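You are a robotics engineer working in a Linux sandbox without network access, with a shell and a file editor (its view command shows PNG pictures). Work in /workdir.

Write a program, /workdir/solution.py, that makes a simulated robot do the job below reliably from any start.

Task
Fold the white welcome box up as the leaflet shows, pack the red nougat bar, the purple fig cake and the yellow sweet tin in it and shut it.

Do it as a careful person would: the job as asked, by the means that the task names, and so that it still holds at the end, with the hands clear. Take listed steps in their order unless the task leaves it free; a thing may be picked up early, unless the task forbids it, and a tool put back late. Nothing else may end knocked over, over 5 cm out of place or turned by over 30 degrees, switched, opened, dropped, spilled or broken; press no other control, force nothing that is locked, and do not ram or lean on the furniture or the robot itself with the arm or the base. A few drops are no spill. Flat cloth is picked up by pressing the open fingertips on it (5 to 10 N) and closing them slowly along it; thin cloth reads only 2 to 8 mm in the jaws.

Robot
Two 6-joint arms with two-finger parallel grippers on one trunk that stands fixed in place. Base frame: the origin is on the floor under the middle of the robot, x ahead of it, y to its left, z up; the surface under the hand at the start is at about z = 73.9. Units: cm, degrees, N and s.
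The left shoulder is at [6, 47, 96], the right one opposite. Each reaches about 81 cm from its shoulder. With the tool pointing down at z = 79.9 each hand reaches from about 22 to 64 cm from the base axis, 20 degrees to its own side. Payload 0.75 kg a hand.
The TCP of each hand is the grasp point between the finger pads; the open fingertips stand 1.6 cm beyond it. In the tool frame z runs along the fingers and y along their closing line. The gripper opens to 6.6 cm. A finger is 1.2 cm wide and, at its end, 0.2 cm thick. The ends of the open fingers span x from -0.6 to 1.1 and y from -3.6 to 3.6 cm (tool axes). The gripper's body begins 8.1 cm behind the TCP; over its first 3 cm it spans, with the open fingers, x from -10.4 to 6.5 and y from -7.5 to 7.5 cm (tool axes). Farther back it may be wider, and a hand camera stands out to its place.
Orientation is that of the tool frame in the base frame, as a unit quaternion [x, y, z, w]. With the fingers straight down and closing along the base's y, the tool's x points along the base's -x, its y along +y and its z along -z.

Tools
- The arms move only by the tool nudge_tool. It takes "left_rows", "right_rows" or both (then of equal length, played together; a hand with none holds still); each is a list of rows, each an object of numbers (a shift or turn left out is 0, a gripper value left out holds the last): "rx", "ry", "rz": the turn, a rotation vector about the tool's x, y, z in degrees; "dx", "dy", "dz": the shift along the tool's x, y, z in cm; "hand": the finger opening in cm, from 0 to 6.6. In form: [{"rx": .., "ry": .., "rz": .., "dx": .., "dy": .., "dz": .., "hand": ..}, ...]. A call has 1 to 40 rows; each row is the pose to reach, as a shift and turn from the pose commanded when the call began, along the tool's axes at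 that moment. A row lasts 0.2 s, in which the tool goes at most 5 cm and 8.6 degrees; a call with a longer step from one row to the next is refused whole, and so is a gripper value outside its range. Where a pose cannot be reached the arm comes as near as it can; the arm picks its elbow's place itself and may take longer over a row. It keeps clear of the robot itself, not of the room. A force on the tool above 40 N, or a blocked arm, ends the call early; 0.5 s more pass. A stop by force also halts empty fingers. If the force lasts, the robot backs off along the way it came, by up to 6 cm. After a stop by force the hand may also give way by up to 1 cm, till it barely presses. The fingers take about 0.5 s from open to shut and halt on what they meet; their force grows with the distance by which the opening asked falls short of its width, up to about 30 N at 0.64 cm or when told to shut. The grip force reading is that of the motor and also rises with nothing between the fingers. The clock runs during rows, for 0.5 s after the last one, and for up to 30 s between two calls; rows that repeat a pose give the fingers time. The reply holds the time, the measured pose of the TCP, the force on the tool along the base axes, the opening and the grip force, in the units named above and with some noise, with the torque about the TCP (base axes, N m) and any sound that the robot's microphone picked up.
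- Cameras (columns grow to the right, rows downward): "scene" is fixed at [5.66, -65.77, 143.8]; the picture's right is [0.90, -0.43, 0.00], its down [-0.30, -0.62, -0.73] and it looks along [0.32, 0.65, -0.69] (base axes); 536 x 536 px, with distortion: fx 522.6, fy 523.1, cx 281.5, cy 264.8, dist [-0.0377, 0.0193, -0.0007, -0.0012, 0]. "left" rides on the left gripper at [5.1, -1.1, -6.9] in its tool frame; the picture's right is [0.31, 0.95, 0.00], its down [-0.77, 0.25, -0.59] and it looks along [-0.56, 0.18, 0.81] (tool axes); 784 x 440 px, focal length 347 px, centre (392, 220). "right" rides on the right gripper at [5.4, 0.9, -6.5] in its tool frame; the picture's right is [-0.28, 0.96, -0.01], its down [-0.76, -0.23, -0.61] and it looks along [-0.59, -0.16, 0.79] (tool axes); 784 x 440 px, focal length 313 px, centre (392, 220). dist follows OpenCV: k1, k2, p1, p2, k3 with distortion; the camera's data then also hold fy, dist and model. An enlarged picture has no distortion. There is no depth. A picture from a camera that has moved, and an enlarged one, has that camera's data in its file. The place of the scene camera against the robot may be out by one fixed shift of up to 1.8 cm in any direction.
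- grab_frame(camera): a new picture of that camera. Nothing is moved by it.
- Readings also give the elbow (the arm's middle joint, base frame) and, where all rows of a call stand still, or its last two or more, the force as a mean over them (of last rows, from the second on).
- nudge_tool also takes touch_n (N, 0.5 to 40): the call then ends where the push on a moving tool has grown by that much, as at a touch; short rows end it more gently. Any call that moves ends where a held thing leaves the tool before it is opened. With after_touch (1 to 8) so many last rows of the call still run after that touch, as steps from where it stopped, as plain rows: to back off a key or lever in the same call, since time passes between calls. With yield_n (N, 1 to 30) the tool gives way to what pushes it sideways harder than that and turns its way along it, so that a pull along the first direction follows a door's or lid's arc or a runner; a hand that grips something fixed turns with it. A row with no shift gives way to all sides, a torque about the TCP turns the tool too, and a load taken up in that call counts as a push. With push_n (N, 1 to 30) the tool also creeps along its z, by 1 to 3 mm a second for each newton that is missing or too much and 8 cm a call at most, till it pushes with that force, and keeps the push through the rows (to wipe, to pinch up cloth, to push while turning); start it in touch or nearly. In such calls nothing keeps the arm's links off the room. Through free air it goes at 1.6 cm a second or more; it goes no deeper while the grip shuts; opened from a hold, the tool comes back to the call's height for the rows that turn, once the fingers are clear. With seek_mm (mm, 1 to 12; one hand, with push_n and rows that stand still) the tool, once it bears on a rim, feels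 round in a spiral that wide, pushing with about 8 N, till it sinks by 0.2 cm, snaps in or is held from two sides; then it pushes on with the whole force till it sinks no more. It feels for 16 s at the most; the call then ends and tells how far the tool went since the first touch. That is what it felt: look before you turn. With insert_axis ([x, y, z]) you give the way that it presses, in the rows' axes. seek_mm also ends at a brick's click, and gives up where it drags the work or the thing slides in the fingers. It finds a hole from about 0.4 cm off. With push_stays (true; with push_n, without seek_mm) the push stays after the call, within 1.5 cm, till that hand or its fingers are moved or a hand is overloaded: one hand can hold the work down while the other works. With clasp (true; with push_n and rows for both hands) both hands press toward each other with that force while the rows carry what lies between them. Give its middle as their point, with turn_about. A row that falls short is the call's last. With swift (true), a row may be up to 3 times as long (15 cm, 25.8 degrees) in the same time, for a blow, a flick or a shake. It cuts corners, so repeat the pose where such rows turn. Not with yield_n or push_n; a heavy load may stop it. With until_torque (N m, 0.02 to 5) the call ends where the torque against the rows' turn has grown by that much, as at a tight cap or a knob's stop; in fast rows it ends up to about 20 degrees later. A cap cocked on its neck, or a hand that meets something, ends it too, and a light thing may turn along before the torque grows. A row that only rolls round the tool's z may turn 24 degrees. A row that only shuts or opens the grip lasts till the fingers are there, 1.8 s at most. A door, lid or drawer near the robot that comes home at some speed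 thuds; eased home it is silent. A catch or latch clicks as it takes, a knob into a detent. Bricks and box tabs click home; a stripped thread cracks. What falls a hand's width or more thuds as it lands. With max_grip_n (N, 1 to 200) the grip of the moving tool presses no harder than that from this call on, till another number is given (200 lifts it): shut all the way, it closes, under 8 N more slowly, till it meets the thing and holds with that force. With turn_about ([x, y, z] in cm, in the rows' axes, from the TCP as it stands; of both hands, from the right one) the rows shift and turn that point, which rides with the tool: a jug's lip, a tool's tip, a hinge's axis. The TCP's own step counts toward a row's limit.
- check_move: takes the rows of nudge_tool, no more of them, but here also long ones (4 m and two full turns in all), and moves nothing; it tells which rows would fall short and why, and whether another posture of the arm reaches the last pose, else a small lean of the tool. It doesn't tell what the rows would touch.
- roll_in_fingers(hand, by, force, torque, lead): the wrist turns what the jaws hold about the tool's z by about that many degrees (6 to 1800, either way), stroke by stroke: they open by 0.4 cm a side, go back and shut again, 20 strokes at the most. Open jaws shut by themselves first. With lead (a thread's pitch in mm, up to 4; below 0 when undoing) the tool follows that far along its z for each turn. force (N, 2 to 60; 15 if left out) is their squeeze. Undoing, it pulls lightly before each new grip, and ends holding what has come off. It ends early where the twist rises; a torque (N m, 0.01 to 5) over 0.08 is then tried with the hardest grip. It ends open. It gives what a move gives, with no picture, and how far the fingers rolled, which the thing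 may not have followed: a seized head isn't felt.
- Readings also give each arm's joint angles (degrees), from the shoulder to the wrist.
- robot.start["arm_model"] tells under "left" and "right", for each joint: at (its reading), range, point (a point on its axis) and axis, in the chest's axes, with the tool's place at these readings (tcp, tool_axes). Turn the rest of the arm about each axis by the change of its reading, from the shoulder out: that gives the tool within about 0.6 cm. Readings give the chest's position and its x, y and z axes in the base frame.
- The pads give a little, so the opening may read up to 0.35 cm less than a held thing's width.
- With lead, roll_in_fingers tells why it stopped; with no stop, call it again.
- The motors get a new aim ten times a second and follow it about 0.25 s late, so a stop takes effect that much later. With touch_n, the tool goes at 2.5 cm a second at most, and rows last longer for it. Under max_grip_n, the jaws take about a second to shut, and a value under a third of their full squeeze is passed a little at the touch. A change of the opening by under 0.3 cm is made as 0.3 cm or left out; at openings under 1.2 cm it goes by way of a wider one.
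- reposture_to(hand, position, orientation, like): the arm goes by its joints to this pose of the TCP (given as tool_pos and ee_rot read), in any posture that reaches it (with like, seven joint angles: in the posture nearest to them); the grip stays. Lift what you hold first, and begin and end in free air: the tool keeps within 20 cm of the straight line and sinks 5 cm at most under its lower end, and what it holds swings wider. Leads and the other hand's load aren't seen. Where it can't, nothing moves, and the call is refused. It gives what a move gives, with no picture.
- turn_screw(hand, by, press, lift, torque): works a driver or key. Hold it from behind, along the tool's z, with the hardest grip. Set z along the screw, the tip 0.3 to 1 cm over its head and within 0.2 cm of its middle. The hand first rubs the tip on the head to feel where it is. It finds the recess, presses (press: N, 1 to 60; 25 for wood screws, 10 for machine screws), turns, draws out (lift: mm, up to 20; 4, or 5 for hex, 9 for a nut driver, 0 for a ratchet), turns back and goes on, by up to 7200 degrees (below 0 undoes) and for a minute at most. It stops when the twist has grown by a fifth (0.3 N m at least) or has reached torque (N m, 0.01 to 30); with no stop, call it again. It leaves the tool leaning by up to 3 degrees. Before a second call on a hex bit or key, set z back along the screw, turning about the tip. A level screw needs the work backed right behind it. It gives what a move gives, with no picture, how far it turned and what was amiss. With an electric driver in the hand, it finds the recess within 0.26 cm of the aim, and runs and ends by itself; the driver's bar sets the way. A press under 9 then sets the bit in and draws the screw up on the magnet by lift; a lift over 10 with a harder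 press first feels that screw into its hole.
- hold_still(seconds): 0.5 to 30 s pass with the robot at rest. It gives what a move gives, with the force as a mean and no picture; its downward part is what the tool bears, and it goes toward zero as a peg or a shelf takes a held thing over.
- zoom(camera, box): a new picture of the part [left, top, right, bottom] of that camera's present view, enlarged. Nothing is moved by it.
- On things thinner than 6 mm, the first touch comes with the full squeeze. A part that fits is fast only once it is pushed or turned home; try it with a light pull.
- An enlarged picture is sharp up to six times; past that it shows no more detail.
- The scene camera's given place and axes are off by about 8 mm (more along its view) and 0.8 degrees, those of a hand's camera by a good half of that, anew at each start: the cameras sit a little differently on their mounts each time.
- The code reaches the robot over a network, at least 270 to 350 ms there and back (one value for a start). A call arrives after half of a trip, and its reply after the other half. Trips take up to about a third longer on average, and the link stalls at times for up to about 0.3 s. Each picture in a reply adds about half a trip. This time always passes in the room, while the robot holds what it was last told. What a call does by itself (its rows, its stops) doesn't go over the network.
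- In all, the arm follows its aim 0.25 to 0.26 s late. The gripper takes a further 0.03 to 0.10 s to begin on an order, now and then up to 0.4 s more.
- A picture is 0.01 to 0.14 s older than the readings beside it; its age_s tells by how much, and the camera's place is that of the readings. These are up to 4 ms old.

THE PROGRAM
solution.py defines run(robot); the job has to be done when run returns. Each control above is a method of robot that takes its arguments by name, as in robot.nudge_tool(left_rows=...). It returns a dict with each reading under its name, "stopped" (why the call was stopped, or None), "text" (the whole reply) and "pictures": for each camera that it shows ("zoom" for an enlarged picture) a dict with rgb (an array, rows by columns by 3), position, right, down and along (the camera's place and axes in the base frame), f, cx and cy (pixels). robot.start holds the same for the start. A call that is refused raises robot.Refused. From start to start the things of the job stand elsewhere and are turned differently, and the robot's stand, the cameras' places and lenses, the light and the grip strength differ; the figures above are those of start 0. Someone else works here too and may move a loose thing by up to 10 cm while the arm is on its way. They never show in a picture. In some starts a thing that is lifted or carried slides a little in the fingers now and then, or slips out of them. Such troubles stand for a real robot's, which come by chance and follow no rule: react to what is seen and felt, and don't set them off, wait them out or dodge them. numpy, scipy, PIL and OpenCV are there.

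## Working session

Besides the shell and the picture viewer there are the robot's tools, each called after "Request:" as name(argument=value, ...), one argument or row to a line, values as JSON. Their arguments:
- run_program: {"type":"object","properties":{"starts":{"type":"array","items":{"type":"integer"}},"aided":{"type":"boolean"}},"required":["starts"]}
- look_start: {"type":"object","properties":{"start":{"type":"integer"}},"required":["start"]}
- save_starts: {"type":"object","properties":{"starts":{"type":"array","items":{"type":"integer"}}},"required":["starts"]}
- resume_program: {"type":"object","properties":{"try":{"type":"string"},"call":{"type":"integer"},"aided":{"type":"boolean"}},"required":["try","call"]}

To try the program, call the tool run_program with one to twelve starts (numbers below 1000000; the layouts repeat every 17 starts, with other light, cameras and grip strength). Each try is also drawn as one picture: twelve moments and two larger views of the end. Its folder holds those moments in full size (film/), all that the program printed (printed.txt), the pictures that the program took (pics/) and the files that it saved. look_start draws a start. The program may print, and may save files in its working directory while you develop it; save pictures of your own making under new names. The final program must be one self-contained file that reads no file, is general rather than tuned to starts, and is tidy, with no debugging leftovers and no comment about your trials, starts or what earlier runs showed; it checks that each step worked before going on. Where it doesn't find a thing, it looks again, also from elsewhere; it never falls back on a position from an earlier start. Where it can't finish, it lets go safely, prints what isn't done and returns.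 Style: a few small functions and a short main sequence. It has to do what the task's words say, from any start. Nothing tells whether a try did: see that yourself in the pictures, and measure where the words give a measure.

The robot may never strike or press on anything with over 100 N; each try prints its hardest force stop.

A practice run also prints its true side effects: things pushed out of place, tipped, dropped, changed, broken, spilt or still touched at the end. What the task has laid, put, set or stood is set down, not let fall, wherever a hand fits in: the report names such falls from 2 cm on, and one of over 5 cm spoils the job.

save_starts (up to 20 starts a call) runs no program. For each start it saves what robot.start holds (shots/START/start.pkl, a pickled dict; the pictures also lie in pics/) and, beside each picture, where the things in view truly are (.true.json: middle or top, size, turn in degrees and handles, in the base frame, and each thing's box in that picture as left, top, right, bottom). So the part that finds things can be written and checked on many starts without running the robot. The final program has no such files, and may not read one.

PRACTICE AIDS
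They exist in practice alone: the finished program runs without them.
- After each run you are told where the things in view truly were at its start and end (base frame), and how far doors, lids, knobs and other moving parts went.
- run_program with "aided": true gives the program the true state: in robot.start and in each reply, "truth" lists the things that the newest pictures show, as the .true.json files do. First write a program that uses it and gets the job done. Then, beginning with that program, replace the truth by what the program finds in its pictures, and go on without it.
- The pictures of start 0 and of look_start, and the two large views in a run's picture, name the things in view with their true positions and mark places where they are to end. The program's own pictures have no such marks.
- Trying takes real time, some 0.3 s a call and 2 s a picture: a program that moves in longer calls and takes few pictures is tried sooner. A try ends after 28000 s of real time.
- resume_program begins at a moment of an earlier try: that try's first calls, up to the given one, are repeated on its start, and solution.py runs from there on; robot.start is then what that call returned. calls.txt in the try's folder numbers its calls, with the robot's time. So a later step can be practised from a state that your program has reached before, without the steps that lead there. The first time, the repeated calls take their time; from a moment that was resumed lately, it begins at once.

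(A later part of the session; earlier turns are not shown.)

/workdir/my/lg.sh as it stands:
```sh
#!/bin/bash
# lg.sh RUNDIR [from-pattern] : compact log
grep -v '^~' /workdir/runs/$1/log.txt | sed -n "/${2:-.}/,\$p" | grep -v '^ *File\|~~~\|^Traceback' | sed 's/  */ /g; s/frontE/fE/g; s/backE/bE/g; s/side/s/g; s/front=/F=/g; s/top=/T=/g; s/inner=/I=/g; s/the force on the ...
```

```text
truly, parts that move: white welcome box right side turns from 90 (shut) to 0 (open) degrees: -0 at the start, -0.1 to 132.9 on the way, 89.7 at the end; white welcome box front wall turns from 90 (shut) to 0 (open) degrees: -0 at the start, -0.1 to 90.5 on the way, 89.4 at the end; white welcome box right front ear turns from 90 (shut) to 0 (open) degrees: -0 at the start, -1.4 to 163.2 on the way, 89.6 at the end; white welcome box wall top turns from 90 (shut) to 0 (open) degrees: -0 at the start, -0.1 to 97.1 on the way, 88 at the end; white welcome box inner wall turns from 90 (shut) to 0 (open) degrees: -0 at the start, -0 to 109.4 on the way, 91.2 at the end; white welcome box right back ear turns from 90 (shut) to 0 (open) degrees: 0 at the start, 0 to 157.4 on the way, 89.5 at the end; white welcome box left side turns from 90 (shut) to 0 (open) degrees: -0 at the start, -0.2 to 135.1 on the way, 89.6 at the end; white welcome box back wall turns from 90 (shut) to 0 (open) degrees: -0 at the start, -8.3 to 90.5 on the way, 87.7 at the end

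start 122: the program ran to its end; ended at 1681 s after 670 calls; force stops 1, the hardest at 40 N; side effects: none; picture: runs/075_start122/film.png
truly, at the start (base frame, cm): white welcome box middle [31.2, -18.4, 74.6], turned 170.0 degrees; red nougat bar middle [22.5, 12.9, 75.4], turned 67.0 degrees; white welcome box inside top [31.2, -18.6, 74.8], turned 170.0 degrees; purple fig cake middle [37.5, 10.1, 75.5], turned 109.0 degrees; yellow sweet tin middle [40.5, 21.8, 75.5], turned 32.0 degrees; tennis ball middle [50.5, 12.6, 78.2], turned 104.0 degrees; blue trinket dish middle [50.5, 12.6, 75.5], turned -76.0 degrees; white welcome box left side middle [41.7, -20.3, 74.6], turned to -0.0 degrees (shut 90.0, open 0.0); white welcome box left back ear middle [39.7, -31.3, 74.6], turned to 0.0 degrees (shut 90.0, open 0.0); box leaflet middle [59.2, -30.4, 87.8], turned -93.0 degrees; white welcome box back wall middle [29.2, -29.4, 74.6], turned to -0.0 degrees (shut 90.0, open 0.0); white welcome box left front ear middle [43.7, -9.3, 74.6], turned to -0.0 degrees (shut 90.0, open 0.0); white welcome box inner wall middle [34.3, -1.7, 74.6], turned to -0.0 degrees (shut 90.0, open 0.0); white welcome box front wall middle [33.2, -7.3, 74.6], turned to -0.0 degrees (shut 90.0, open 0.0); white welcome box right side middle [20.6, -16.5, 74.6], turned to -0.0 degrees (shut 90.0, open 0.0); white welcome box wall top middle [33.7, -4.5, 74.6], turned to -0.0 degrees (shut 90.0, open 0.0)
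truly, at the end (base frame, cm): white welcome box wall top middle [35.4, 10.7, 79.8], turned to 87.7 degrees (shut 90.0, open 0.0); white welcome box front wall middle [35.3, 11.0, 77.2], turned to 89.4 degrees (shut 90.0, open 0.0); white welcome box inner wall middle [35.4, 10.3, 77.3], turned to 91.5 degrees (shut 90.0, open 0.0); white welcome box lid flap middle [35.4, 9.8, 77.0], turned to 85.1 degrees (shut 90.0, open 0.0); white welcome box lid middle [36.0, 1.6, 79.4], turned to 94.6 degrees (shut 90.0, open 0.0); white welcome box right side middle [27.8, 1.8, 77.2], turned to 90.4 degrees (shut 90.0, open 0.0); white welcome box right lid wing middle [28.4, 1.4, 77.4], turned to 95.6 degrees (shut 90.0, open 0.0); tennis ball middle [50.5, 12.6, 78.2], turned 104.0 degrees; box leaflet middle [59.5, -30.4, 87.8], turned -92.0 degrees; white welcome box left lid wing middle [43.4, 2.4, 77.4], turned to 95.7 degrees (shut 90.0, open 0.0); white welcome box left side middle [44.1, 2.9, 77.2], turned to 89.7 degrees (shut 90.0, open 0.0); blue trinket dish middle [50.5, 12.6, 75.5], turned -76.0 degrees; white welcome box back wall middle [36.5, -6.4, 77.2], turned to 87.7 degrees (shut 90.0, open 0.0)
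truly, parts that move: white welcome box left side turns from 90 (shut) to 0 (open) degrees: -0 at the start, -0.1 to 140.7 on the way, 89.7 at the end; white welcome box left back ear turns from 90 (shut) to 0 (open) degrees: 0 at the start, -11.5 to 160.3 on the way, 89.6 at the end; white welcome box back wall turns from 90 (shut) to 0 (open) degrees: -0 at the start, -9.4 to 90.5 on the way, 87.7 at the end; white welcome box left front ear turns from 90 (shut) to 0 (open) degrees: -0 at the start, -10.5 to 162.6 on the way, 89.6 at the end; white welcome box inner wall turns from 90 (shut) to 0 (open) degrees: -0 at the start, -0 to 100.3 on the way, 91.5 at the end; white welcome box front wall turns from 90 (shut) to 0 (open) degrees: -0 at the start, -0.2 to 90.5 on the way, 89.4 at the end; white welcome box right side turns from 90 (shut) to 0 (open) degrees: -0 at the start, -0 to 141.4 on the way, 90.4 at the end; white welcome box wall top turns from 90 (shut) to 0 (open) degrees: -0 at the start, -0 to 97.4 on the way, 87.7 at the end

start 123: the program ran to its end; ended at 1809 s after 730 calls; force stops 0; side effects: none; picture: runs/075_start123/film.png
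truly, at the start (base frame, cm): white welcome box middle [37.6, -20.9, 74.3], turned -161.0 degrees; red nougat bar middle [29.1, 3.5, 75.1], turned -113.0 degrees; white welcome box inside top [37.6, -21.1, 74.5], turned -161.0 degrees; purple fig cake middle [43.6, 6.3, 75.2], turned 82.0 degrees; yellow sweet tin middle [43.9, 15.1, 75.2], turned -114.0 degrees; white welcome box back wall middle [41.2, -31.5, 74.3], turned to -0.0 degrees (shut 90.0, open 0.0); white welcome box left side middle [47.7, -17.4, 74.3], turned to -0.0 degrees (shut 90.0, open 0.0); white welcome box left back ear middle [51.3, -28.0, 74.3], turned to 0.0 degrees (shut 90.0, open 0.0); white welcome box right side middle [27.4, -24.4, 74.3], turned to -0.0 degrees (shut 90.0, open 0.0); white welcome box right back ear middle [31.1, -34.9, 74.3], turned to 0.0 degrees (shut 90.0, open 0.0); white welcome box front wall middle [34.0, -10.3, 74.3], turned to -0.0 degrees (shut 90.0, open 0.0); white welcome box left front ear middle [44.1, -6.8, 74.3], turned to -0.0 degrees (shut 90.0, open 0.0); white welcome box lid middle [44.7, -41.7, 74.3], turned to 0.0 degrees (shut 90.0, open 0.0); white welcome box left lid wing middle [53.9, -38.8, 74.3], turned to 0.0 degrees (shut 90.0, open 0.0); white welcome box wall top middle [33.0, -7.6, 74.3], turned to -0.0 degrees (shut 90.0, open 0.0); white welcome box right front ear middle [23.8, -13.7, 74.3], turned to -0.0 degrees (shut 90.0, open 0.0)
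truly, at the end (base frame, cm): white welcome box wall top middle [36.2, 10.0, 79.4], turned to 86.5 degrees (shut 90.0, open 0.0); white welcome box front wall middle [36.2, 10.3, 76.9], turned to 89.4 degrees (shut 90.0, open 0.0); white welcome box inner wall middle [36.2, 9.6, 76.9], turned to 92.7 degrees (shut 90.0, open 0.0); white welcome box lid middle [36.4, 0.9, 79.1], turned to 94.6 degrees (shut 90.0, open 0.0); white welcome box right side middle [28.2, 1.4, 76.9], turned to 89.7 degrees (shut 90.0, open 0.0); white welcome box right lid wing middle [28.9, 1.0, 77.1], turned to 95.8 degrees (shut 90.0, open 0.0); white welcome box left lid wing middle [43.9, 1.3, 77.1], turned to 96.4 degrees (shut 90.0, open 0.0); white welcome box left side middle [44.5, 1.8, 76.9], turned to 89.7 degrees (shut 90.0, open 0.0); white welcome box back wall middle [36.6, -7.2, 76.9], turned to 87.7 degrees (shut 90.0, open 0.0); tennis ball middle [67.1, 14.0, 77.9], turned 59.0 degrees; blue trinket dish middle [67.1, 14.0, 75.2], turned -121.0 degrees; box leaflet middle [75.1, -20.7, 87.4], turned -100.0 degrees
truly, parts that move: white welcome box back wall turns from 90 (shut) to 0 (open) degrees: -0 at the start, -10.1 to 90.5 on the way, 87.7 at the end; white welcome box left side turns from 90 (shut) to 0 (open) degrees: -0 at the start, -0.1 to 141.1 on the way, 89.7 at the end; white welcome box left back ear turns from 90 (shut) to 0 (open) degrees: 0 at the start, -9.4 to 162 on the way, 89.6 at the end; white welcome box right side turns from 90 (shut) to 0 (open) degrees: -0 at the start, -0 to 141.2 on the way, 89.7 at the end; white welcome box right back ear turns from 90 (shut) to 0 (open) degrees: 0 at the start, -15.6 to 158.7 on the way, 89.5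 at the end; white welcome box front wall turns from 90 (shut) to 0 (open) degrees: -0 at the start, -0.1 to 90.6 on the way, 89.4 at the end; white welcome box left front ear turns from 90 (shut) to 0 (open) degrees: -0 at the start, -8.9 to 161.9 on the way, 89.6 at the end; white welcome box lid turns from 90 (shut) to 0 (open) degrees: 0 at the start, -6.4 to 94.7 on the way, 94.6 at the end

start 130: the program ran to its end; ended at 1466 s after 593 calls; force stops 0; side effects: none; picture: runs/075_start130/film.png
truly, at the start (base frame, cm): white welcome box middle [31.9, -5.5, 75.1], turned -180.0 degrees; red nougat bar middle [23.4, 24.8, 75.9], turned -79.0 degrees; white welcome box inside top [31.9, -5.7, 75.3], turned -180.0 degrees; purple fig cake middle [32.1, 43.4, 76.0], turned -91.0 degrees; yellow sweet tin middle [32.9, 29.5, 76.0], turned 93.0 degrees; white welcome box front wall middle [31.9, 5.7, 75.1], turned to -0.0 degrees (shut 90.0, open 0.0); white welcome box left side middle [42.6, -5.5, 75.1], turned to -0.0 degrees (shut 90.0, open 0.0); white welcome box left front ear middle [42.6, 5.8, 75.1], turned to -0.0 degrees (shut 90.0, open 0.0); white welcome box wall top middle [31.9, 8.6, 75.1], turned to -0.0 degrees (shut 90.0, open 0.0); white welcome box inner wall middle [31.9, 11.4, 75.1], turned to -0.0 degrees (shut 90.0, open 0.0); white welcome box right side middle [21.2, -5.5, 75.1], turned to -0.0 degrees (shut 90.0, open 0.0); white welcome box right front ear middle [21.2, 5.7, 75.1], turned to -0.0 degrees (shut 90.0, open 0.0); white welcome box back wall middle [31.9, -16.7, 75.1], turned to -0.0 degrees (shut 90.0, open 0.0); white welcome box left back ear middle [42.6, -16.7, 75.1], turned to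 0.0 degrees (shut 90.0, open 0.0); white welcome box right back ear middle [21.2, -16.7, 75.1], turned to 0.0 degrees (shut 90.0, open 0.0); tennis ball middle [55.2, 31.5, 78.7], turned 118.0 degrees
truly, at the end (base frame, cm): white welcome box middle [37.3, -0.4, 75.1], turned -179.0 degrees; red nougat bar middle [36.7, -4.1, 76.2], turned -179.0 degrees; white welcome box inside top [37.3, -0.6, 75.3], turned -179.0 degrees; purple fig cake middle [34.2, 2.1, 76.3], turned -89.0 degrees; yellow sweet tin middle [32.9, 29.5, 76.0], turned 93.0 degrees; white welcome box lid flap middle [37.9, -27.1, 89.0], turned to 52.9 degrees (shut 90.0, open 0.0); white welcome box wall top middle [37.1, 7.9, 80.2], turned to 87.3 degrees (shut 90.0, open 0.0); white welcome box lid middle [37.7, -20.1, 82.4], turned to -0.4 degrees (shut 90.0, open 0.0); white welcome box left front ear middle [42.3, 8.0, 77.7], turned to 89.6 degrees (shut 90.0, open 0.0); white welcome box right lid wing middle [30.2, -19.5, 84.3], turned to 96.3 degrees (shut 90.0, open 0.0); white welcome box front wall middle [37.1, 8.3, 77.7], turned to 89.4 degrees (shut 90.0, open 0.0); white welcome box inner wall middle [37.1, 7.5, 77.7], turned to 91.9 degrees (shut 90.0, open 0.0); white welcome box left lid wing middle [45.2, -19.2, 84.3], turned to 96.1 degrees (shut 90.0, open 0.0); white welcome box right front ear middle [31.9, 7.8, 77.6], turned to 89.6 degrees (shut 90.0, open 0.0); white welcome box left side middle [45.5, -0.2, 77.7], turned to 89.2 degrees (shut 90.0, open 0.0); white welcome box right side middle [29.2, -0.6, 77.7], turned to 90.6 degrees (shut 90.0, open 0.0)
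truly, parts that move: white welcome box front wall turns from 90 (shut) to 0 (open) degrees: -0 at the start, -0.4 to 90.6 on the way, 89.4 at the end; white welcome box left side turns from 90 (shut) to 0 (open) degrees: -0 at the start, -0.1 to 135.9 on the way, 89.2 at the end; white welcome box left front ear turns from 90 (shut) to 0 (open) degrees: -0 at the start, -2.5 to 165.1 on the way, 89.6 at the end; white welcome box wall top turns from 90 (shut) to 0 (open) degrees: -0 at the start, -0 to 97.3 on the way, 87.3 at the end; white welcome box inner wall turns from 90 (shut) to 0 (open) degrees: -0 at the start, -0 to 99.8 on the way, 91.9 at the end; white welcome box right side turns from 90 (shut) to 0 (open) degrees: -0 at the start, -0 to 138.7 on the way, 90.6 at the end; white welcome box right front ear turns from 90 (shut) to 0 (open) degrees: -0 at the start, -7.7 to 167.8 on the way, 89.6 at the end; white welcome box back wall turns from 90 (shut) to 0 (open) degrees: -0 at the start, -10 to 90.5 on the way, 33.8 at the end

start 131: the program ran to its end; ended at 1668 s after 669 calls; force stops 0; side effects: none; picture: runs/075_start131/film.png
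truly, at the start (base frame, cm): white welcome box middle [32.3, -22.4, 73.4], turned -161.0 degrees; red nougat bar middle [23.7, 2.5, 74.2], turned 150.0 degrees; white welcome box inside top [32.3, -22.6, 73.6], turned -161.0 degrees; purple fig cake middle [34.0, 11.5, 74.3], turned 117.0 degrees; yellow sweet tin middle [47.8, -2.0, 74.3], turned -72.0 degrees; box leaflet middle [63.9, -41.5, 86.5], turned -84.0 degrees; white welcome box left lid wing middle [48.7, -40.3, 73.4], turned to 0.0 degrees (shut 90.0, open 0.0); white welcome box left back ear middle [46.1, -29.5, 73.4], turned to 0.0 degrees (shut 90.0, open 0.0); white welcome box lid middle [39.4, -43.2, 73.4], turned to 0.0 degrees (shut 90.0, open 0.0); white welcome box back wall middle [36.0, -33.1, 73.4], turned to -0.0 degrees (shut 90.0, open 0.0); white welcome box lid flap middle [42.8, -52.8, 73.4], turned to 0.0 degrees (shut 90.0, open 0.0); tennis ball middle [49.9, 16.0, 77.0], turned 43.0 degrees; white welcome box inner wall middle [26.8, -6.4, 73.4], turned to -0.0 degrees (shut 90.0, open 0.0); white welcome box left front ear middle [38.7, -8.3, 73.4], turned to -0.0 degrees (shut 90.0, open 0.0); white welcome box left side middle [42.4, -18.9, 73.4], turned to -0.0 degrees (shut 90.0, open 0.0); white welcome box right lid wing middle [30.4, -46.6, 73.4], turned to 0.0 degrees (shut 90.0, open 0.0)
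truly, at the end (base frame, cm): white welcome box wall top middle [35.9, 10.2, 78.5], turned to 85.1 degrees (shut 90.0, open 0.0); white welcome box front wall middle [35.9, 10.5, 76.0], turned to 89.5 degrees (shut 90.0, open 0.0); white welcome box inner wall middle [35.9, 9.8, 76.1], turned to 94.1 degrees (shut 90.0, open 0.0); white welcome box lid flap middle [35.9, 9.3, 75.7], turned to 85.1 degrees (shut 90.0, open 0.0); white welcome box lid middle [36.1, 1.1, 78.2], turned to 94.6 degrees (shut 90.0, open 0.0); tennis ball middle [49.9, 16.0, 77.0], turned 43.0 degrees; white welcome box right side middle [27.9, 1.6, 76.0], turned to 89.7 degrees (shut 90.0, open 0.0); white welcome box right lid wing middle [28.6, 1.2, 76.2], turned to 96.2 degrees (shut 90.0, open 0.0); blue trinket dish middle [49.9, 16.0, 74.3], turned -137.0 degrees; white welcome box left lid wing middle [43.6, 1.5, 76.2], turned to 96.3 degrees (shut 90.0, open 0.0); white welcome box left side middle [44.2, 2.0, 76.0], turned to 89.7 degrees (shut 90.0, open 0.0); box leaflet middle [63.9, -41.5, 86.5], turned -84.0 degrees; white welcome box back wall middle [36.3, -6.9, 76.0], turned to 87.7 degrees (shut 90.0, open 0.0)
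truly, parts that move: white welcome box left lid wing turns from 90 (shut) to 0 (open) degrees: 0 at the start, 0 to 172 on the way, 96.3 at the end; white welcome box left back ear turns from 90 (shut) to 0 (open) degrees: 0 at the start, -10.3 to 162.8 on the way, 89.6 at the end; white welcome box lid turns from 90 (shut) to 0 (open) degrees: 0 at the start, -6 to 94.6 on the way, 94.6 at the end; white welcome box back wall turns from 90 (shut) to 0 (open) degrees: -0 at the start, -9.1 to 90.5 on the way, 87.7 at the end; white welcome box lid flap turns from 90 (shut) to 0 (open) degrees: 0 at the start, 0 to 102 on the way, 85.1 at the end; white welcome box inner wall turns from 90 (shut) to 0 (open) degrees: -0 at the start, -0 to 106.1 on the way, 94.1 at the end; white welcome box left front ear turns from 90 (shut) to 0 (open) degrees: -0 at the start, -8.8 to 163.2 on the way, 89.6 at the end; white welcome box left side turns from 90 (shut) to 0 (open) degrees: -0 at the start, -0.1 to 139.2 on the way, 89.7 at the end

start 134: the program ran to its end; ended at 1737 s after 696 calls; force stops 1, the hardest at 40 N; side effects: none; picture: runs/075_start134/film.png
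truly, at the start (base frame, cm): white welcome box middle [37.6, -12.7, 74.1], turned 165.0 degrees; red nougat bar middle [30.0, 9.6, 74.9], turned -117.0 degrees; white welcome box inside top [37.5, -12.8, 74.3], turned 165.0 degrees; purple fig cake middle [37.6, 25.2, 75.0], turned 17.0 degrees; yellow sweet tin middle [42.6, 13.4, 75.0], turned -154.0 degrees; white welcome box right side middle [27.2, -9.9, 74.1], turned to -0.0 degrees (shut 90.0, open 0.0); white welcome box front wall middle [40.5, -1.8, 74.1], turned to -0.0 degrees (shut 90.0, open 0.0); tennis ball middle [57.1, 21.0, 77.7], turned 131.0 degrees; white welcome box right front ear middle [30.1, 1.0, 74.1], turned to -0.0 degrees (shut 90.0, open 0.0); white welcome box back wall middle [34.7, -23.5, 74.1], turned to 0.0 degrees (shut 90.0, open 0.0); white welcome box inner wall middle [41.9, 3.7, 74.1], turned to 0.0 degrees (shut 90.0, open 0.0); white welcome box wall top middle [41.2, 1.0, 74.1], turned to -0.0 degrees (shut 90.0, open 0.0); white welcome box right back ear middle [24.4, -20.7, 74.1], turned to 0.0 degrees (shut 90.0, open 0.0); white welcome box left side middle [47.9, -15.4, 74.1], turned to -0.0 degrees (shut 90.0, open 0.0); blue trinket dish middle [57.1, 21.0, 75.0], turned -49.0 degrees; white welcome box left front ear middle [50.8, -4.5, 74.1], turned to -0.0 degrees (shut 90.0, open 0.0)
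truly, at the end (base frame, cm): white welcome box wall top middle [36.3, 10.7, 79.3], turned to 86.7 degrees (shut 90.0, open 0.0); white welcome box front wall middle [36.3, 11.1, 76.7], turned to 89.4 degrees (shut 90.0, open 0.0); white welcome box inner wall middle [36.3, 10.4, 76.8], turned to 92.5 degrees (shut 90.0, open 0.0); white welcome box lid flap middle [36.4, 9.9, 76.5], turned to 85.1 degrees (shut 90.0, open 0.0); white welcome box lid middle [36.6, 1.7, 78.9], turned to 94.6 degrees (shut 90.0, open 0.0); white welcome box right side middle [28.4, 2.2, 76.7], turned to 89.8 degrees (shut 90.0, open 0.0); white welcome box right lid wing middle [29.1, 1.7, 76.9], turned to 95.6 degrees (shut 90.0, open 0.0); white welcome box left side middle [44.7, 2.6, 76.7], turned to 89.7 degrees (shut 90.0, open 0.0); tennis ball middle [57.1, 21.0, 77.7], turned 131.0 degrees; blue trinket dish middle [57.1, 21.0, 75.0], turned -49.0 degrees; white welcome box back wall middle [36.8, -6.4, 76.7], turned to 87.7 degrees (shut 90.0, open 0.0); box leaflet middle [67.3, -30.9, 87.2], turned -105.0 degrees
truly, parts that move: white welcome box right side turns from 90 (shut) to 0 (open) degrees: -0 at the start, -0 to 143.5 on the way, 89.8 at the end; white welcome box front wall turns from 90 (shut) to 0 (open) degrees: -0 at the start, -0 to 90.6 on the way, 89.4 at the end; white welcome box right front ear turns from 90 (shut) to 0 (open) degrees: -0 at the start, -18.9 to 162.7 on the way, 89.6 at the end; white welcome box back wall turns from 90 (shut) to 0 (open) degrees: 0 at the start, -10.1 to 90.5 on the way, 87.7 at the end; white welcome box inner wall turns from 90 (shut) to 0 (open) degrees: 0 at the start, 0 to 101.6 on the way, 92.5 at the end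; white welcome box wall top turns from 90 (shut) to 0 (open) degrees: -0 at the start, -0.1 to 97.7 on the way, 86.7 at the end; white welcome box right back ear turns from 90 (shut) to 0 (open) degrees: 0 at the start, -20.1 to 155.7 on the way, 89.5 at the end; white welcome box left side turns from 90 (shut) to 0 (open) degrees: -0 at the start, -0 to 135 on the way, 89.7 at the end

start 135: the program ran to its end; ended at 1597 s after 623 calls; force stops 0; side effects: none; picture: runs/075_start135/film.png
truly, at the start (base frame, cm): white welcome box middle [31.9, -10.9, 74.1], turned -179.0 degrees; red nougat bar middle [56.6, 4.9, 74.9], turned 102.0 degrees; white welcome box inside top [31.9, -11.0, 74.3], turned -179.0 degrees; purple fig cake middle [45.5, 15.8, 75.0], turned 77.0 degrees; yellow sweet tin middle [33.1, 29.1, 75.0], turned -43.0 degrees; white welcome box left side middle [42.6, -10.7, 74.1], turned to -0.0 degrees (shut 90.0, open 0.0); white welcome box inner wall middle [31.7, 6.1, 74.1], turned to -0.0 degrees (shut 90.0, open 0.0); white welcome box back wall middle [32.1, -22.1, 74.1], turned to -0.0 degrees (shut 90.0, open 0.0); white welcome box front wall middle [31.8, 0.4, 74.1], turned to -0.0 degrees (shut 90.0, open 0.0); white welcome box right side middle [21.2, -11.0, 74.1], turned to -0.0 degrees (shut 90.0, open 0.0); white welcome box wall top middle [31.7, 3.3, 74.1], turned to -0.0 degrees (shut 90.0, open 0.0); white welcome box left back ear middle [42.8, -21.9, 74.1], turned to 0.0 degrees (shut 90.0, open 0.0); white welcome box left front ear middle [42.5, 0.5, 74.1], turned to -0.0 degrees (shut 90.0, open 0.0); white welcome box right back ear middle [21.4, -22.2, 74.1], turned to 0.0 degrees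 (shut 90.0, open 0.0); white welcome box right front ear middle [21.1, 0.3, 74.1], turned to -0.0 degrees (shut 90.0, open 0.0); tennis ball middle [66.1, 17.3, 77.7], turned 153.0 degrees
truly, at the end (base frame, cm): white welcome box wall top middle [35.9, 10.4, 79.2], turned to 87.7 degrees (shut 90.0, open 0.0); white welcome box front wall middle [35.9, 10.8, 76.7], turned to 89.4 degrees (shut 90.0, open 0.0); white welcome box inner wall middle [35.9, 10.1, 76.7], turned to 91.5 degrees (shut 90.0, open 0.0); white welcome box lid middle [36.2, 1.4, 78.9], turned to 94.6 degrees (shut 90.0, open 0.0); white welcome box right side middle [28.0, 1.8, 76.7], turned to 89.6 degrees (shut 90.0, open 0.0); white welcome box right lid wing middle [28.7, 1.4, 76.9], turned to 97.3 degrees (shut 90.0, open 0.0); white welcome box left side middle [44.3, 2.4, 76.7], turned to 89.6 degrees (shut 90.0, open 0.0); white welcome box back wall middle [36.5, -6.7, 76.7], turned to 87.7 degrees (shut 90.0, open 0.0); box leaflet middle [67.9, -23.4, 87.2], turned -92.0 degrees; tennis ball middle [66.1, 17.3, 77.7], turned 153.0 degrees; blue trinket dish middle [66.1, 17.3, 75.0], turned -27.0 degrees
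truly, parts that move: white welcome box left side turns from 90 (shut) to 0 (open) degrees: -0 at the start, -0.1 to 141.5 on the way, 89.6 at the end; white welcome box inner wall turns from 90 (shut) to 0 (open) degrees: -0 at the start, -0 to 100.2 on the way, 91.5 at the end; white welcome box back wall turns from 90 (shut) to 0 (open) degrees: -0 at the start, -9.2 to 90.5 on the way, 87.7 at the end; white welcome box front wall turns from 90 (shut) to 0 (open) degrees: -0 at the start, -0.3 to 90.6 on the way, 89.4 at the end; white welcome box right side turns from 90 (shut) to 0 (open) degrees: -0 at the start, -0 to 145.5 on the way, 89.6 at the end; white welcome box wall top turns from 90 (shut) to 0 (open) degrees: -0 at the start, -0 to 97.1 on the way, 87.7 at the end; white welcome box left back ear turns from 90 (shut) to 0 (open) degrees: 0 at the start, -10.5 to 159.5 on the way, 89.5 at the end; white welcome box left front ear turns from 90 (shut) to 0 (open) degrees: -0 at the start, -9.8 to 160.7 on the way, 89.6 at the end
```

```bash
cd /workdir && ls runs | tail -15 && W=160 my/lg.sh 075_start108 'CHECKPOINT 5' | tail -50
```

```text
074_start113
074_start115
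074_start116
075_start104
075_start108
075_start110
075_start111
075_start119
075_start120
075_start122
075_start123
075_start130
075_start131
075_start134
075_start135
CHECKPOINT 5 call 632 time 1536.8
 see #638 0.71 [37.34 -0.37] 1.1 err [0.4 -0.2] 
take red nougat bar [37.5 34.36] [-0.05 -0.05 0.04] -> [37.5 -3.97]
gripped 3.75 4.4 [-0.21 0.07 -0.05]
packed red nougat bar 0.19
 see #655 0.72 [37.33 -0.39] 1.1 err [0.4 -0.2] 
take purple fig cake [29.63 36.72] [-0.09 -0.18 -0.05] -> [34.38 2.15]
gripped 4.74 2.7 [-0.09 -0.07 -0.09]
es(robot,0,7)
 STEPS[i-1][1](rig,box); checkpoint(i,(rig,box))
 pack_sweet(rig, box, sweet)
 repeat(rig, stroke, packed, 8, f'the {sweet.name} is not in its place in the box')
 if check():
 look_for(rig, [sweet], z, over_box + LOOKOUTS)
 raise Failed('the ' + ' and the '.join(sweet.name for sweet in missing) + ' cannot be found')
<run_path>.Failed: the purple fig cake cannot be found
```

```bash
cd /workdir && cat src/g_sweets.py
```

```text
# ---------------------------------------------------------------- the sweets

class Sweet:
    """A thing to pack: its size, the bounds of its warmth and greenness, its place in the box and where it was seen."""

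    def __init__(self, name, length, width, colour, berth):
        self.name, self.length, self.width, self.colour = name, length, width, colour
        self.berth, self.at = pose(rot(z=berth[2]), [*berth[:2], HALF]), None
        self.opening = min(width + 1.8, OPEN)
        self.turns = range(0, 360, 15 if length == width else 180)
        ring = [(cos(a), sin(a)) for a in self.turns] if length == width else list(product((-1, 1), (-1, 1)))
        self.corners = np.array([(x * length / 2, y * width / 2, z) for x, y in ring for z in (0, 1.95)])

    @property
    def outline(self):
        return np.float32(apply(self.at, self.corners)[:, :2])

    def distance(self, T):
        """How far the sweet's outline is from that at another pose."""
        return norm(self.outline[:, None] - apply(T, self.corners)[:, :2], axis=2).min(1).max()

    def gap(self, T, opening):
        """How far the fingertips of a hand at some pose are from the sweet."""
        tips = apply(T, list(product((-0.6, 0.6), (-opening / 2, opening / 2), [0])))[:, :2]
        return -max(cv2.pointPolygonTest(cv2.convexHull(self.outline), tip.tolist(), True) for tip in tips)


SWEETS = [Sweet('red nougat bar', 11, 3.8, ((0.5, -3), (3, -0.1)), (0, -3.6, 0)),
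          Sweet('purple fig cake', 7, 4.8, ((-3, -3), (0.45, -0.2)), (-2.9, 2.6, 90)),
          Sweet('yellow sweet tin', 5.4, 5.4, ((0.6, 0.15), (3, 3)), (3.3, 2.3, 0))]
LOOKOUTS = [((30, 38, 36), (37, 38)), ((30, 15, 36), (35, 12)), ((41, 21, 34), (55, 16)), ((42, 38, 36), (50, 38)),
            ((28, 26, 36), (30, 26)), ((26, 8, 28), (30, -2)), ((38, 14, 28), (50, 0))]
WORK_ZONE = 25                                  # the y up to which folding needs the table


def view_from(rig, hand, eye, target, z):
    """A picture taken from a point above the table toward one on it."""
    arm = rig.arms[hand]
    camera = pose(aim(np.subtract([*target, 0], eye), [-1, 0, 0]) @ rot(z=90), eye + z * UP)
    rig.travel(hand, [camera @ inv(arm.mount) @ pose(p=arm.tip)], OPEN, z + 11)
    return rig.view(hand)


def look_for(rig, sweets, z, lookouts, at_least=1):
    """Look from one place after another until some sweets are found; returns the views."""
    missing, views = set(sweets), []
    for eye, target in lookouts:
        views.append(view_from(rig, 'left', eye, target, z))
        for sweet in SWEETS:
            T = find_sweet(views[-1], sweet, z)
            if T is not None:
                sweet.at = shifted(T, (z - T[2, 3]) * UP)
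                missing.discard(sweet)
        if not missing and len(views) >= at_least:
            return views
    raise Failed('the ' + ' and the '.join(sweet.name for sweet in missing) + ' cannot be found')


def plan_grip(arm, sweet, goals):
    """The plainest poses of the hand in which to take a sweet clear of the others and to set it down at one of some goals."""
    def workable(poses):
        return [(T, q) for T in filter(clears_trunk, poses) for q, room in [arm.posture_for([shifted(T, 8 * UP), T])] if room > 8]

    off_middle = (0, 0.9, -0.9, 1.8, -1.8) if sweet.length > sweet.width else [0]     # farther out it swings in the grip
    ways = product((0, 12, -12, 24, -24, 35, -35), (0, 10, -10), (0, 12, -12, 24, -24), off_middle, (0, 0.3, 0.6, 9))
    for lean, tilt, skew, along, crowding in sorted(ways, key=lambda way: np.abs(way) @ [1, 3, 1.5, 25, 100]):
        R = aim(-UP, [1, 0, 0]) @ rot(y=lean) @ rot(x=tilt)
        grip = pose(R, UP + R[:, 2] / R[2, 2] * (0.55 * abs(sin(lean)) + 2.8 * abs(sin(tilt)) - 0.55))
        takes = [sweet.at @ pose(rot(z=turn)) @ pose(rot(z=skew), [along, 0, 0]) @ grip for turn in sweet.turns]
        takes = workable(T for T in takes if all(other.gap(T, sweet.opening) > 1.1 - crowding for other in SWEETS if other is not sweet))
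        puts = takes and workable(goal @ pose(rot(z=turn)) @ pose(p=[along, 0, 0]) @ grip for goal in goals for turn in (0, 180))
        if puts:
            log('~grip', sweet.name, lean, tilt, skew, along, crowding)  # DEV
            take, put = min(product(takes, puts), key=lambda pair: norm(pair[0][1] - pair[1][1]))
            return take[0], put[0]
    raise Failed(f'the {sweet.name} is out of reach')


def move_sweet(rig, sweet, goals):
    """Take a sweet gently to one of some poses, unless it has moved, is missed or slips out."""
    arm, at, height = rig.arms['left'], sweet.at, sweet.at[2, 3] + 11
    take, put = plan_grip(arm, sweet, goals)
    rig.travel('left', [shifted(take, 5.5 * UP), take], OPEN, height)
    now = find_sweet(rig.view('left'), sweet, at[2, 3], 0.4)
    log('take', sweet.name, at[:2, 3], now is not None and (now - at)[:3, 3], '->', put[:2, 3])  # DEV
    if now is None or sweet.distance(now) > 2.2:
        return
    take = shifted(take, np.clip((now - at)[:3, 3], [-3, -3, -0.25], [3, 3, 0.4]))
    rig.move(speed=1, left=[Key(shifted(take, 2.5 * UP), sweet.opening), take])
    rig.move(rest=8, options={'max_grip_n': 4.5}, left=Key(take, 0))
    log('gripped', arm.width, rig.reply['left_grip_force'], (arm.tip_pose() - take)[:3, 3])  # DEV
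    rig.carrying = True
    for T in (shifted(put, 0.1 * UP), take):    # if the way is barred, it goes back to where it was
        with suppress(Stopped):
            if abs(arm.width - sweet.width) < 0.7:
                rig.travel('left', [shifted(T, 2 * UP), T], 0, height)
                rig.move(speed=0.6, left=T)
            break
    rig.carrying, arm.grip, T = False, arm.width, arm.tip_pose()
    rig.move(options={'max_grip_n': 200}, left=[Key(T, arm.width + 0.9)] * 3 + [shifted(T, 6 * UP)])


def clear_table(rig, z):
    """Set those sweets aside that lie where the box is to be folded."""
    for _ in range(10):
        views = look_for(rig, SWEETS, z, LOOKOUTS, 3)
        in_the_way = [sweet for sweet in SWEETS if sweet.outline[:, 1].min() < WORK_ZONE - 1 or sweet.at[0, 3] < 26]
        if not in_the_way:
            return
        sweet, (grid, room) = in_the_way[0], bare_table(views, z)
        room = np.minimum(np.minimum(room, grid[..., 1] - WORK_ZONE), sweet.length / 3 + 3.3)
        merit = (room - 0.02 * norm(grid[..., :2] - [33, 30], axis=2)) * (abs(grid[..., 0] - 41) < 13)
        spot = grid[np.unravel_index(merit.argmax(), merit.shape)]
        try:
            move_sweet(rig, sweet, [pose(rot(z=turn), spot) for turn in range(0, 180, 30)])
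        except Stopped:
            let_go(rig)
    raise Failed('the sweets cannot be set aside')


def pack_sweet(rig, box, sweet):
    over_box, z = [((box.T[0, 3] - 4, box.T[1, 3] + 7, 24), box.T[:2, 3] + [4, 0])], box.level(-HALF)

    def stroke():
        look(rig, box, ['left'])
        move_sweet(rig, sweet, [box.T @ sweet.berth])

    def packed():
        look_for(rig, [sweet], z, over_box + LOOKOUTS)
        log('packed', sweet.name, round(sweet.distance(box.T @ sweet.berth), 2))  # DEV
        return sweet.distance(box.T @ sweet.berth) < 1.3

    look_for(rig, [sweet], z, LOOKOUTS + over_box)
    repeat(rig, stroke, packed, 8, f'the {sweet.name} is not in its place in the box')


def pack(rig, box):
    for sweet in SWEETS:
        pack_sweet(rig, box, sweet)
```

```bash
cd /workdir && for s in 110 130; do W=160 my/lg.sh 075_start$s 'CHECKPOINT 5' | tail -16; done; tail -12 runs/075_start108/views.txt; cat src/e_track.py | sed -n '/def coloured_blobs/,$p'
```

```text
 see #606 0.56 [36.85 -0.58] 0.4 err [0.7 -0.5] T=91/84
take red nougat bar [34.53 32.26] [0.1 -0.09 -0.06] -> [36.97 -4.18]
gripped 3.75 2.1 [-0.19 0.25 0.02]
packed red nougat bar 0.59
 see #622 0.53 [36.87 -0.59] 0.4 err [0.7 -0.5] T=91/84
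take purple fig cake [42.1 30.98] [0.09 0.09 -0.28] -> [33.95 1.99]
gripped 4.71 4.9 [-0.08 -0.04 0.08]
es(robot,0,7)
 STEPS[i-1][1](rig,box); checkpoint(i,(rig,box))
 pack_sweet(rig, box, sweet)
 repeat(rig, stroke, packed, 8, f'the {sweet.name} is not in its place in the box')
 if check():
 look_for(rig, [sweet], z, over_box + LOOKOUTS)
 raise Failed('the ' + ' and the '.join(sweet.name for sweet in missing) + ' cannot be found')
<run_path>.Failed: the purple fig cake cannot be found

 see #550 0.59 [37. -0.39] 1.0 err [-0.3 0.1] wing-=108/96
take red nougat bar [39.25 35.62] [0.11 0.17 0.04] -> [37.16 -3.99]
gripped 3.75 2.5 [-0.14 0.13 -0.22]
packed red nougat bar 0.52
 see #567 0.64 [37.01 -0.39] 1.1 err [-0.3 0.1] wing-=108/96
take purple fig cake [31.48 43.44] [-0.04 0.05 -0.06] -> [34.06 2.16]
gripped 4.74 3.2 [-0.24 0.05 -0.11]
es(robot,0,7)
 STEPS[i-1][1](rig,box); checkpoint(i,(rig,box))
 pack_sweet(rig, box, sweet)
 repeat(rig, stroke, packed, 8, f'the {sweet.name} is not in its place in the box')
 if check():
 look_for(rig, [sweet], z, over_box + LOOKOUTS)
 raise Failed('the ' + ' and the '.join(sweet.name for sweet in missing) + ' cannot be found')
<run_path>.Failed: the purple fig cake cannot be found

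650 left 313.3 32.81 7.0 97.91 0.008245484160587773 0.952445078933368 0.30459872554980993 33.37547882503031 0.9603644564468232 0.07733210627171269 -0.26780563125740814 6.802033276488369 -0.2786254166162085 0.294733976587687 -0.914056759867927 97.71708429344581
652 left 313.3 29.69 38.15 109.98 0.0008321109905067399 0.9810072622964969 0.19396922156061813 30.202927782058087 0.9999923288777308 -0.0015587194631068008 0.003593407759753534 38.001321864771555 0.003827502709601035 0.19396474348491244 -0.9810010338974372 109.83986706766497
655 left 313.3 30.79 24.28 99.39 0.9768656414185386 0.18982144326513092 0.09849537193538593 31.037552006117554 0.2098314489109887 -0.7618673809253266 -0.6128040934343525 23.839366136582754 -0.04128294640481041 0.6192946904008833 -0.7840725762181787 99.35196582326996
658 left 313.3 25.05 34.89 88.03 -0.207610943924597 0.758045995777909 0.6182749907992529 25.503559373015136 0.9773098156371919 0.18786700449217103 0.09783410899240269 34.691978870673296 -0.041990715901689776 0.6245576489870386 -0.7798490385131258 88.03760450630489
666 left 313.3 32.72 6.97 98.0 0.003603590049748099 0.9523523682146611 0.30497865645759614 33.2864037113169 0.9601318417757896 0.0819549595573496 -0.26726434669103183 6.772000320523963 -0.27952434696638545 0.2937828302673254 -0.9140885012366889 97.8080037224797
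668 left 313.3 29.52 38.29 109.96 0.001230117973355415 0.9801338850907634 0.1983331896245772 30.032275290290407 0.999993735888934 -0.0018639204755903805 0.003008983774276934 38.140848393130675 0.003318884249987562 0.19832824583842654 -0.9801300382653254 109.8234327233188
670 left 313.3 29.26 15.51 109.91 0.006840444285090121 0.9904929698418452 0.13739317674420556 29.823315850987196 0.9966983160081468 0.004363005099537322 -0.08107669858243055 15.227197926009588 -0.08090534709466041 0.1374941485314313 -0.9871928301659763 109.70463404289482
672 left 313.3 40.5 21.26 107.89 -0.0053936900151342615 0.9266824143620358 0.3758066138590021 41.02110542169112 0.9900954258531157 0.05767321963017403 -0.12800331027839673 21.14443330333483 -0.1402923939946796 0.371393999210593 -0.917815091147233 107.72633687638974
674 left 313.3 41.45 38.23 110.07 -0.002414128266382835 0.9754455460273493 0.22022751581062766 41.925042369480565 0.9999960895089248 0.002043953919259402 0.0019087218851014372 38.196739694775744 0.001411719367357228 0.22023126251234784 -0.975446665923179 109.84304224109765
676 left 313.3 27.36 26.3 109.97 0.005393891115879714 0.998333411768092 0.057456982918626845 27.911363764539626 0.9999835076677138 -0.005271638576135895 -0.0022790829949851585 26.030595633309844 -0.001972392254463948 0.05746832844449106 -0.9983453815662148 109.76844351005326
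678 left 313.3 25.25 8.27 101.94 0.003303869927816564 0.991508369045857 0.13000091751801066 25.84145661564233 0.9434708894038375 0.03999716598991364 -0.3290332924801181 7.976780879464849 -0.33143893146555936 0.12373916447430762 -0.9353271373611314 101.7320161762668
680 left 313.3 37.6 14.13 101.81 -0.00375420951568005 0.9330406338595151 0.35975141622785495 38.16745998906651 0.8955400085720161 0.16321607345584235 -0.4139669146350843 14.036193196957726 -0.44496516600487557 0.32061766784238777 -0.836187964580669 101.65126724747373
def coloured_blobs(view, bounds):
    """The hulls of what has some colour, and the points on each where that colour ends sharply, not in glare."""
    seeds = cv2.inRange(view.tint, *bounds) > 0
    for rough in hulls_in(seeds)[:3]:
        away = cv2.distanceTransform(cv2.fillConvexPoly(np.ones(seeds.shape, np.uint8), rough, 0), cv2.DIST_L2, 3)
        inside, around = seeds & (away == 0), (abs(away - 12) < 3) & ~view.robot
        if not (inside.any() and around.any()):
            continue
        ground = np.median(view.tint[around], 0)
        contrast = np.median(view.tint[inside], 0) - ground
        level = (view.tint - ground) @ contrast / (contrast @ contrast + 1e-6)
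        step = cv2.morphologyEx(cv2.medianBlur(level, 5), cv2.MORPH_GRADIENT, np.ones((7, 7)))
        for hull in hulls_in((away < 9) & (level > 0.3))[:1]:
            rim = np.concatenate([np.linspace(a, b, round(norm(b - a) / 2), False) for a, b in zip(hull, np.roll(hull, -1, 0))])
            yield hull, rim[view.shows(rim) & (sample(step, rim[None] + 0.5)[0] > 0.28)] + 0.5


def find_sweet(view, sweet, z, share=0.6):
    """The pose of a sweet that lies at about some height, fitted to its outline; None unless it shows well."""
    def outline(x):
        pixels = view.project(apply(pose(rot(z=x[3]), x[:3]), sweet.corners))
        pixels = pixels[cv2.convexHull(np.float32(pixels), returnPoints=False)[:, 0]]
        return pixels, np.roll(pixels, -1, 0) - pixels

    def misfit(x, rim):
        corners, sides = outline(x)
        normals = sides[:, ::-1] * [1, -1] / norm(sides, axis=1)[:, None]
        return np.r_[np.sum((rim[:, None] - corners) * normals, 2).max(1), (x[2] - z) * 25]

    for hull, rim in coloured_blobs(view, sweet.colour):
        middle, (a, b), turn = cv2.minAreaRect(np.float32(view.on_plane(hull, z + 1.5)[:, :2]))
        fit = least_squares(misfit, [*middle, z, turn + 90 * (b > a)], loss='soft_l1', args=(rim,))
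        miss = np.percentile(abs(fit.fun), 85) * norm(fit.x[:3] - view.T[:3, 3]) / view.f
        shown = 2 * len(rim) / norm(outline(fit.x)[1], axis=1).sum()
        log('~  sweet', sweet.name, fit.x - [0, 0, z, 0], round(miss, 2), round(shown, 2))  # DEV
        if miss < 0.35 and shown > share and abs(fit.x[2] - z) < 1:
            return pose(rot(z=fit.x[3]), fit.x[:3])
    return None


def bare_table(views, z):
    """Points on the left half of the table's plane, and how far bare table extends round each."""
    grid = np.stack([*np.mgrid[15:70:0.5, 0:65:0.5], np.full((110, 130), z)], -1)
    middle, bare = norm(grid[..., :2] - [42, 25], axis=2) < 13, np.zeros(grid.shape[:2], bool)
    for view in views:
        pixels = view.project(grid)
        shown = view.shows(pixels)
        colour = sample(cv2.blur(view.tint, (3, 3)), pixels)
        if (shown & middle).any():
            bare |= shown & (abs(colour - np.median(colour[shown & middle], 0)) < [0.15, 0.045]).all(2)
    bare = cv2.medianBlur(np.uint8(np.pad(bare[1:-1, 1:-1], 1)), 3)
    return grid, cv2.distanceTransform(bare, cv2.DIST_L2, 5) / 2
```

```bash
cd /workdir && grep '~  sweet' runs/075_start108/log.txt | tail -24 | head -12; for s in 110 130; do tail -8 runs/075_start$s/views.txt | head -1 | cut -c1-30; done; cat my/v.py; cat my/swev.py | head -40; cat my/env.py
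```

```text
~  sweet red nougat bar [37.45 34.31  0.04 89.53] 0.01 0.76
~  sweet red nougat bar [37.23 -3.98 -0.02  1.52] 0.04 0.63
~  sweet purple fig cake [29.63 36.72 -0.    0.24] 0.04 0.98
~  sweet yellow sweet tin [ 45.12  30.47   0.05 175.46] 0.16 1.05
~  sweet purple fig cake [ 29.54  36.54  -0.05 180.02] 0.02 0.82
~  sweet red nougat bar [37.25 -4.12 -0.04  3.28] 0.09 0.54
~  sweet purple fig cake [34.37  2.26  1.56 91.1 ] 0.06 0.65
~  sweet yellow sweet tin [ 45.14  30.49   0.07 127.81] 0.16 1.02
~  sweet purple fig cake [33.43  4.16 -0.08  0.52] 1.21 0.57
~  sweet yellow sweet tin [45.41 30.36  0.01 22.08] 0.08 0.67
~  sweet red nougat bar [37.26 -4.73 -1.    3.25] 0.26 0.7
~  sweet purple fig cake [34.51  1.83  0.02 91.34] 0.07 0.58
633 left 366.4 32.85 6.41 98.1
579 left 372.2 33.6 6.57 100.5
"""v.py RUNDIR cols width call.. : montage of the views of some calls"""
import sys
exec(open('/workdir/my/env.py').read())
from PIL import ImageDraw
V={v[0]:v for v in loadviews(sys.argv[1])}; ims=[]
for c in map(int,sys.argv[4:]):
    i=Image.open(V[c][2]).convert('RGB'); ImageDraw.Draw(i).text((5,5),f'{c} {V[c][1]}',fill=(255,0,0),font_size=24); ims.append(i)
mont(ims,int(sys.argv[2]),int(sys.argv[3]))
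exec(open('/workdir/my/env.py').read())
log=lambda *a:None
for d in sys.argv[1:]:
    z=loadck(d+'/ck_0.pkl')[1].T[2,3]-HALF if _g.glob(d+'/ck_0.pkl') else 74.5
    V=[v for v in loadviews(d) if v[1]=='left']; c=0;N=0; o=''
    old={}; src=open(d+'/solution.py').read(); exec(src[:src.index('# ---- development')],old); old['log']=log
    for n,h,f,T in V[4:]:
        v=View(loadpic(f),T)
        for s in SWEETS:
            a,b=find_sweet(v,s,z,.4),old['find_sweet'](v,s,z,.4)
            c+=a is not None; N+=b is not None
            if (a is None)!=(b is None): o+=f' {n}{s.name[0]}{"+" if b is None else "-"}'
    print(d,c,N,o)
import glob as _g
exec(compile(''.join(open(f).read() for f in sorted(_g.glob('/workdir/src/*.py')))+open('/workdir/my/dev.py').read(),'/workdir/solution.py','exec'))
log=print
import json
from PIL import Image
def loadpic(f):
    c=json.load(open(f[:-4]+'.json')); c={k:(np.array(v) if isinstance(v,list) else v) for k,v in c.items()}; c['rgb']=np.array(Image.open(f).convert('RGB')); return c
class _S: pass
SPY=_S()
def loadck(f): return _U(open(f,'rb')).load()[2]
def loadviews(d):
    """(call, hand, picture, camera pose) of a run"""
    pics={}
    for f in sorted(_g.glob(d+'/pics/*.json')):
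        c=json.load(open(f)); pics.setdefault(tuple(np.round(c['position'],2)),[]).append(f[:-5]+'.png')
    for k in pics: pics[k]=[f for f in pics[k] if '/000_' not in f]
    out=[]
    for l in open(d+'/views.txt'):
        w=l.split(); v=np.array(w[2:],float); fs=pics.get(tuple(np.round(v[1:4],2)))
        if fs: out.append((int(w[0]),w[1],fs.pop(0),np.r_[v[4:].reshape(3,4),[[0,0,0,1]]]))
    return out
def mont(ims,cols,w,name='my/m.png'):
    ims=[Image.fromarray(np.uint8(i)) if not isinstance(i,Image.Image) else i for i in ims]; h=int(w*ims[0].size[1]/ims[0].size[0])
    W=Image.new('RGB',(w*cols,h*((len(ims)+cols-1)//cols)))
    for j,i in enumerate(ims): W.paste(i.resize((w,h),Image.LANCZOS),(w*(j%cols),h*(j//cols)))
    W.save('/workdir/'+name)
```

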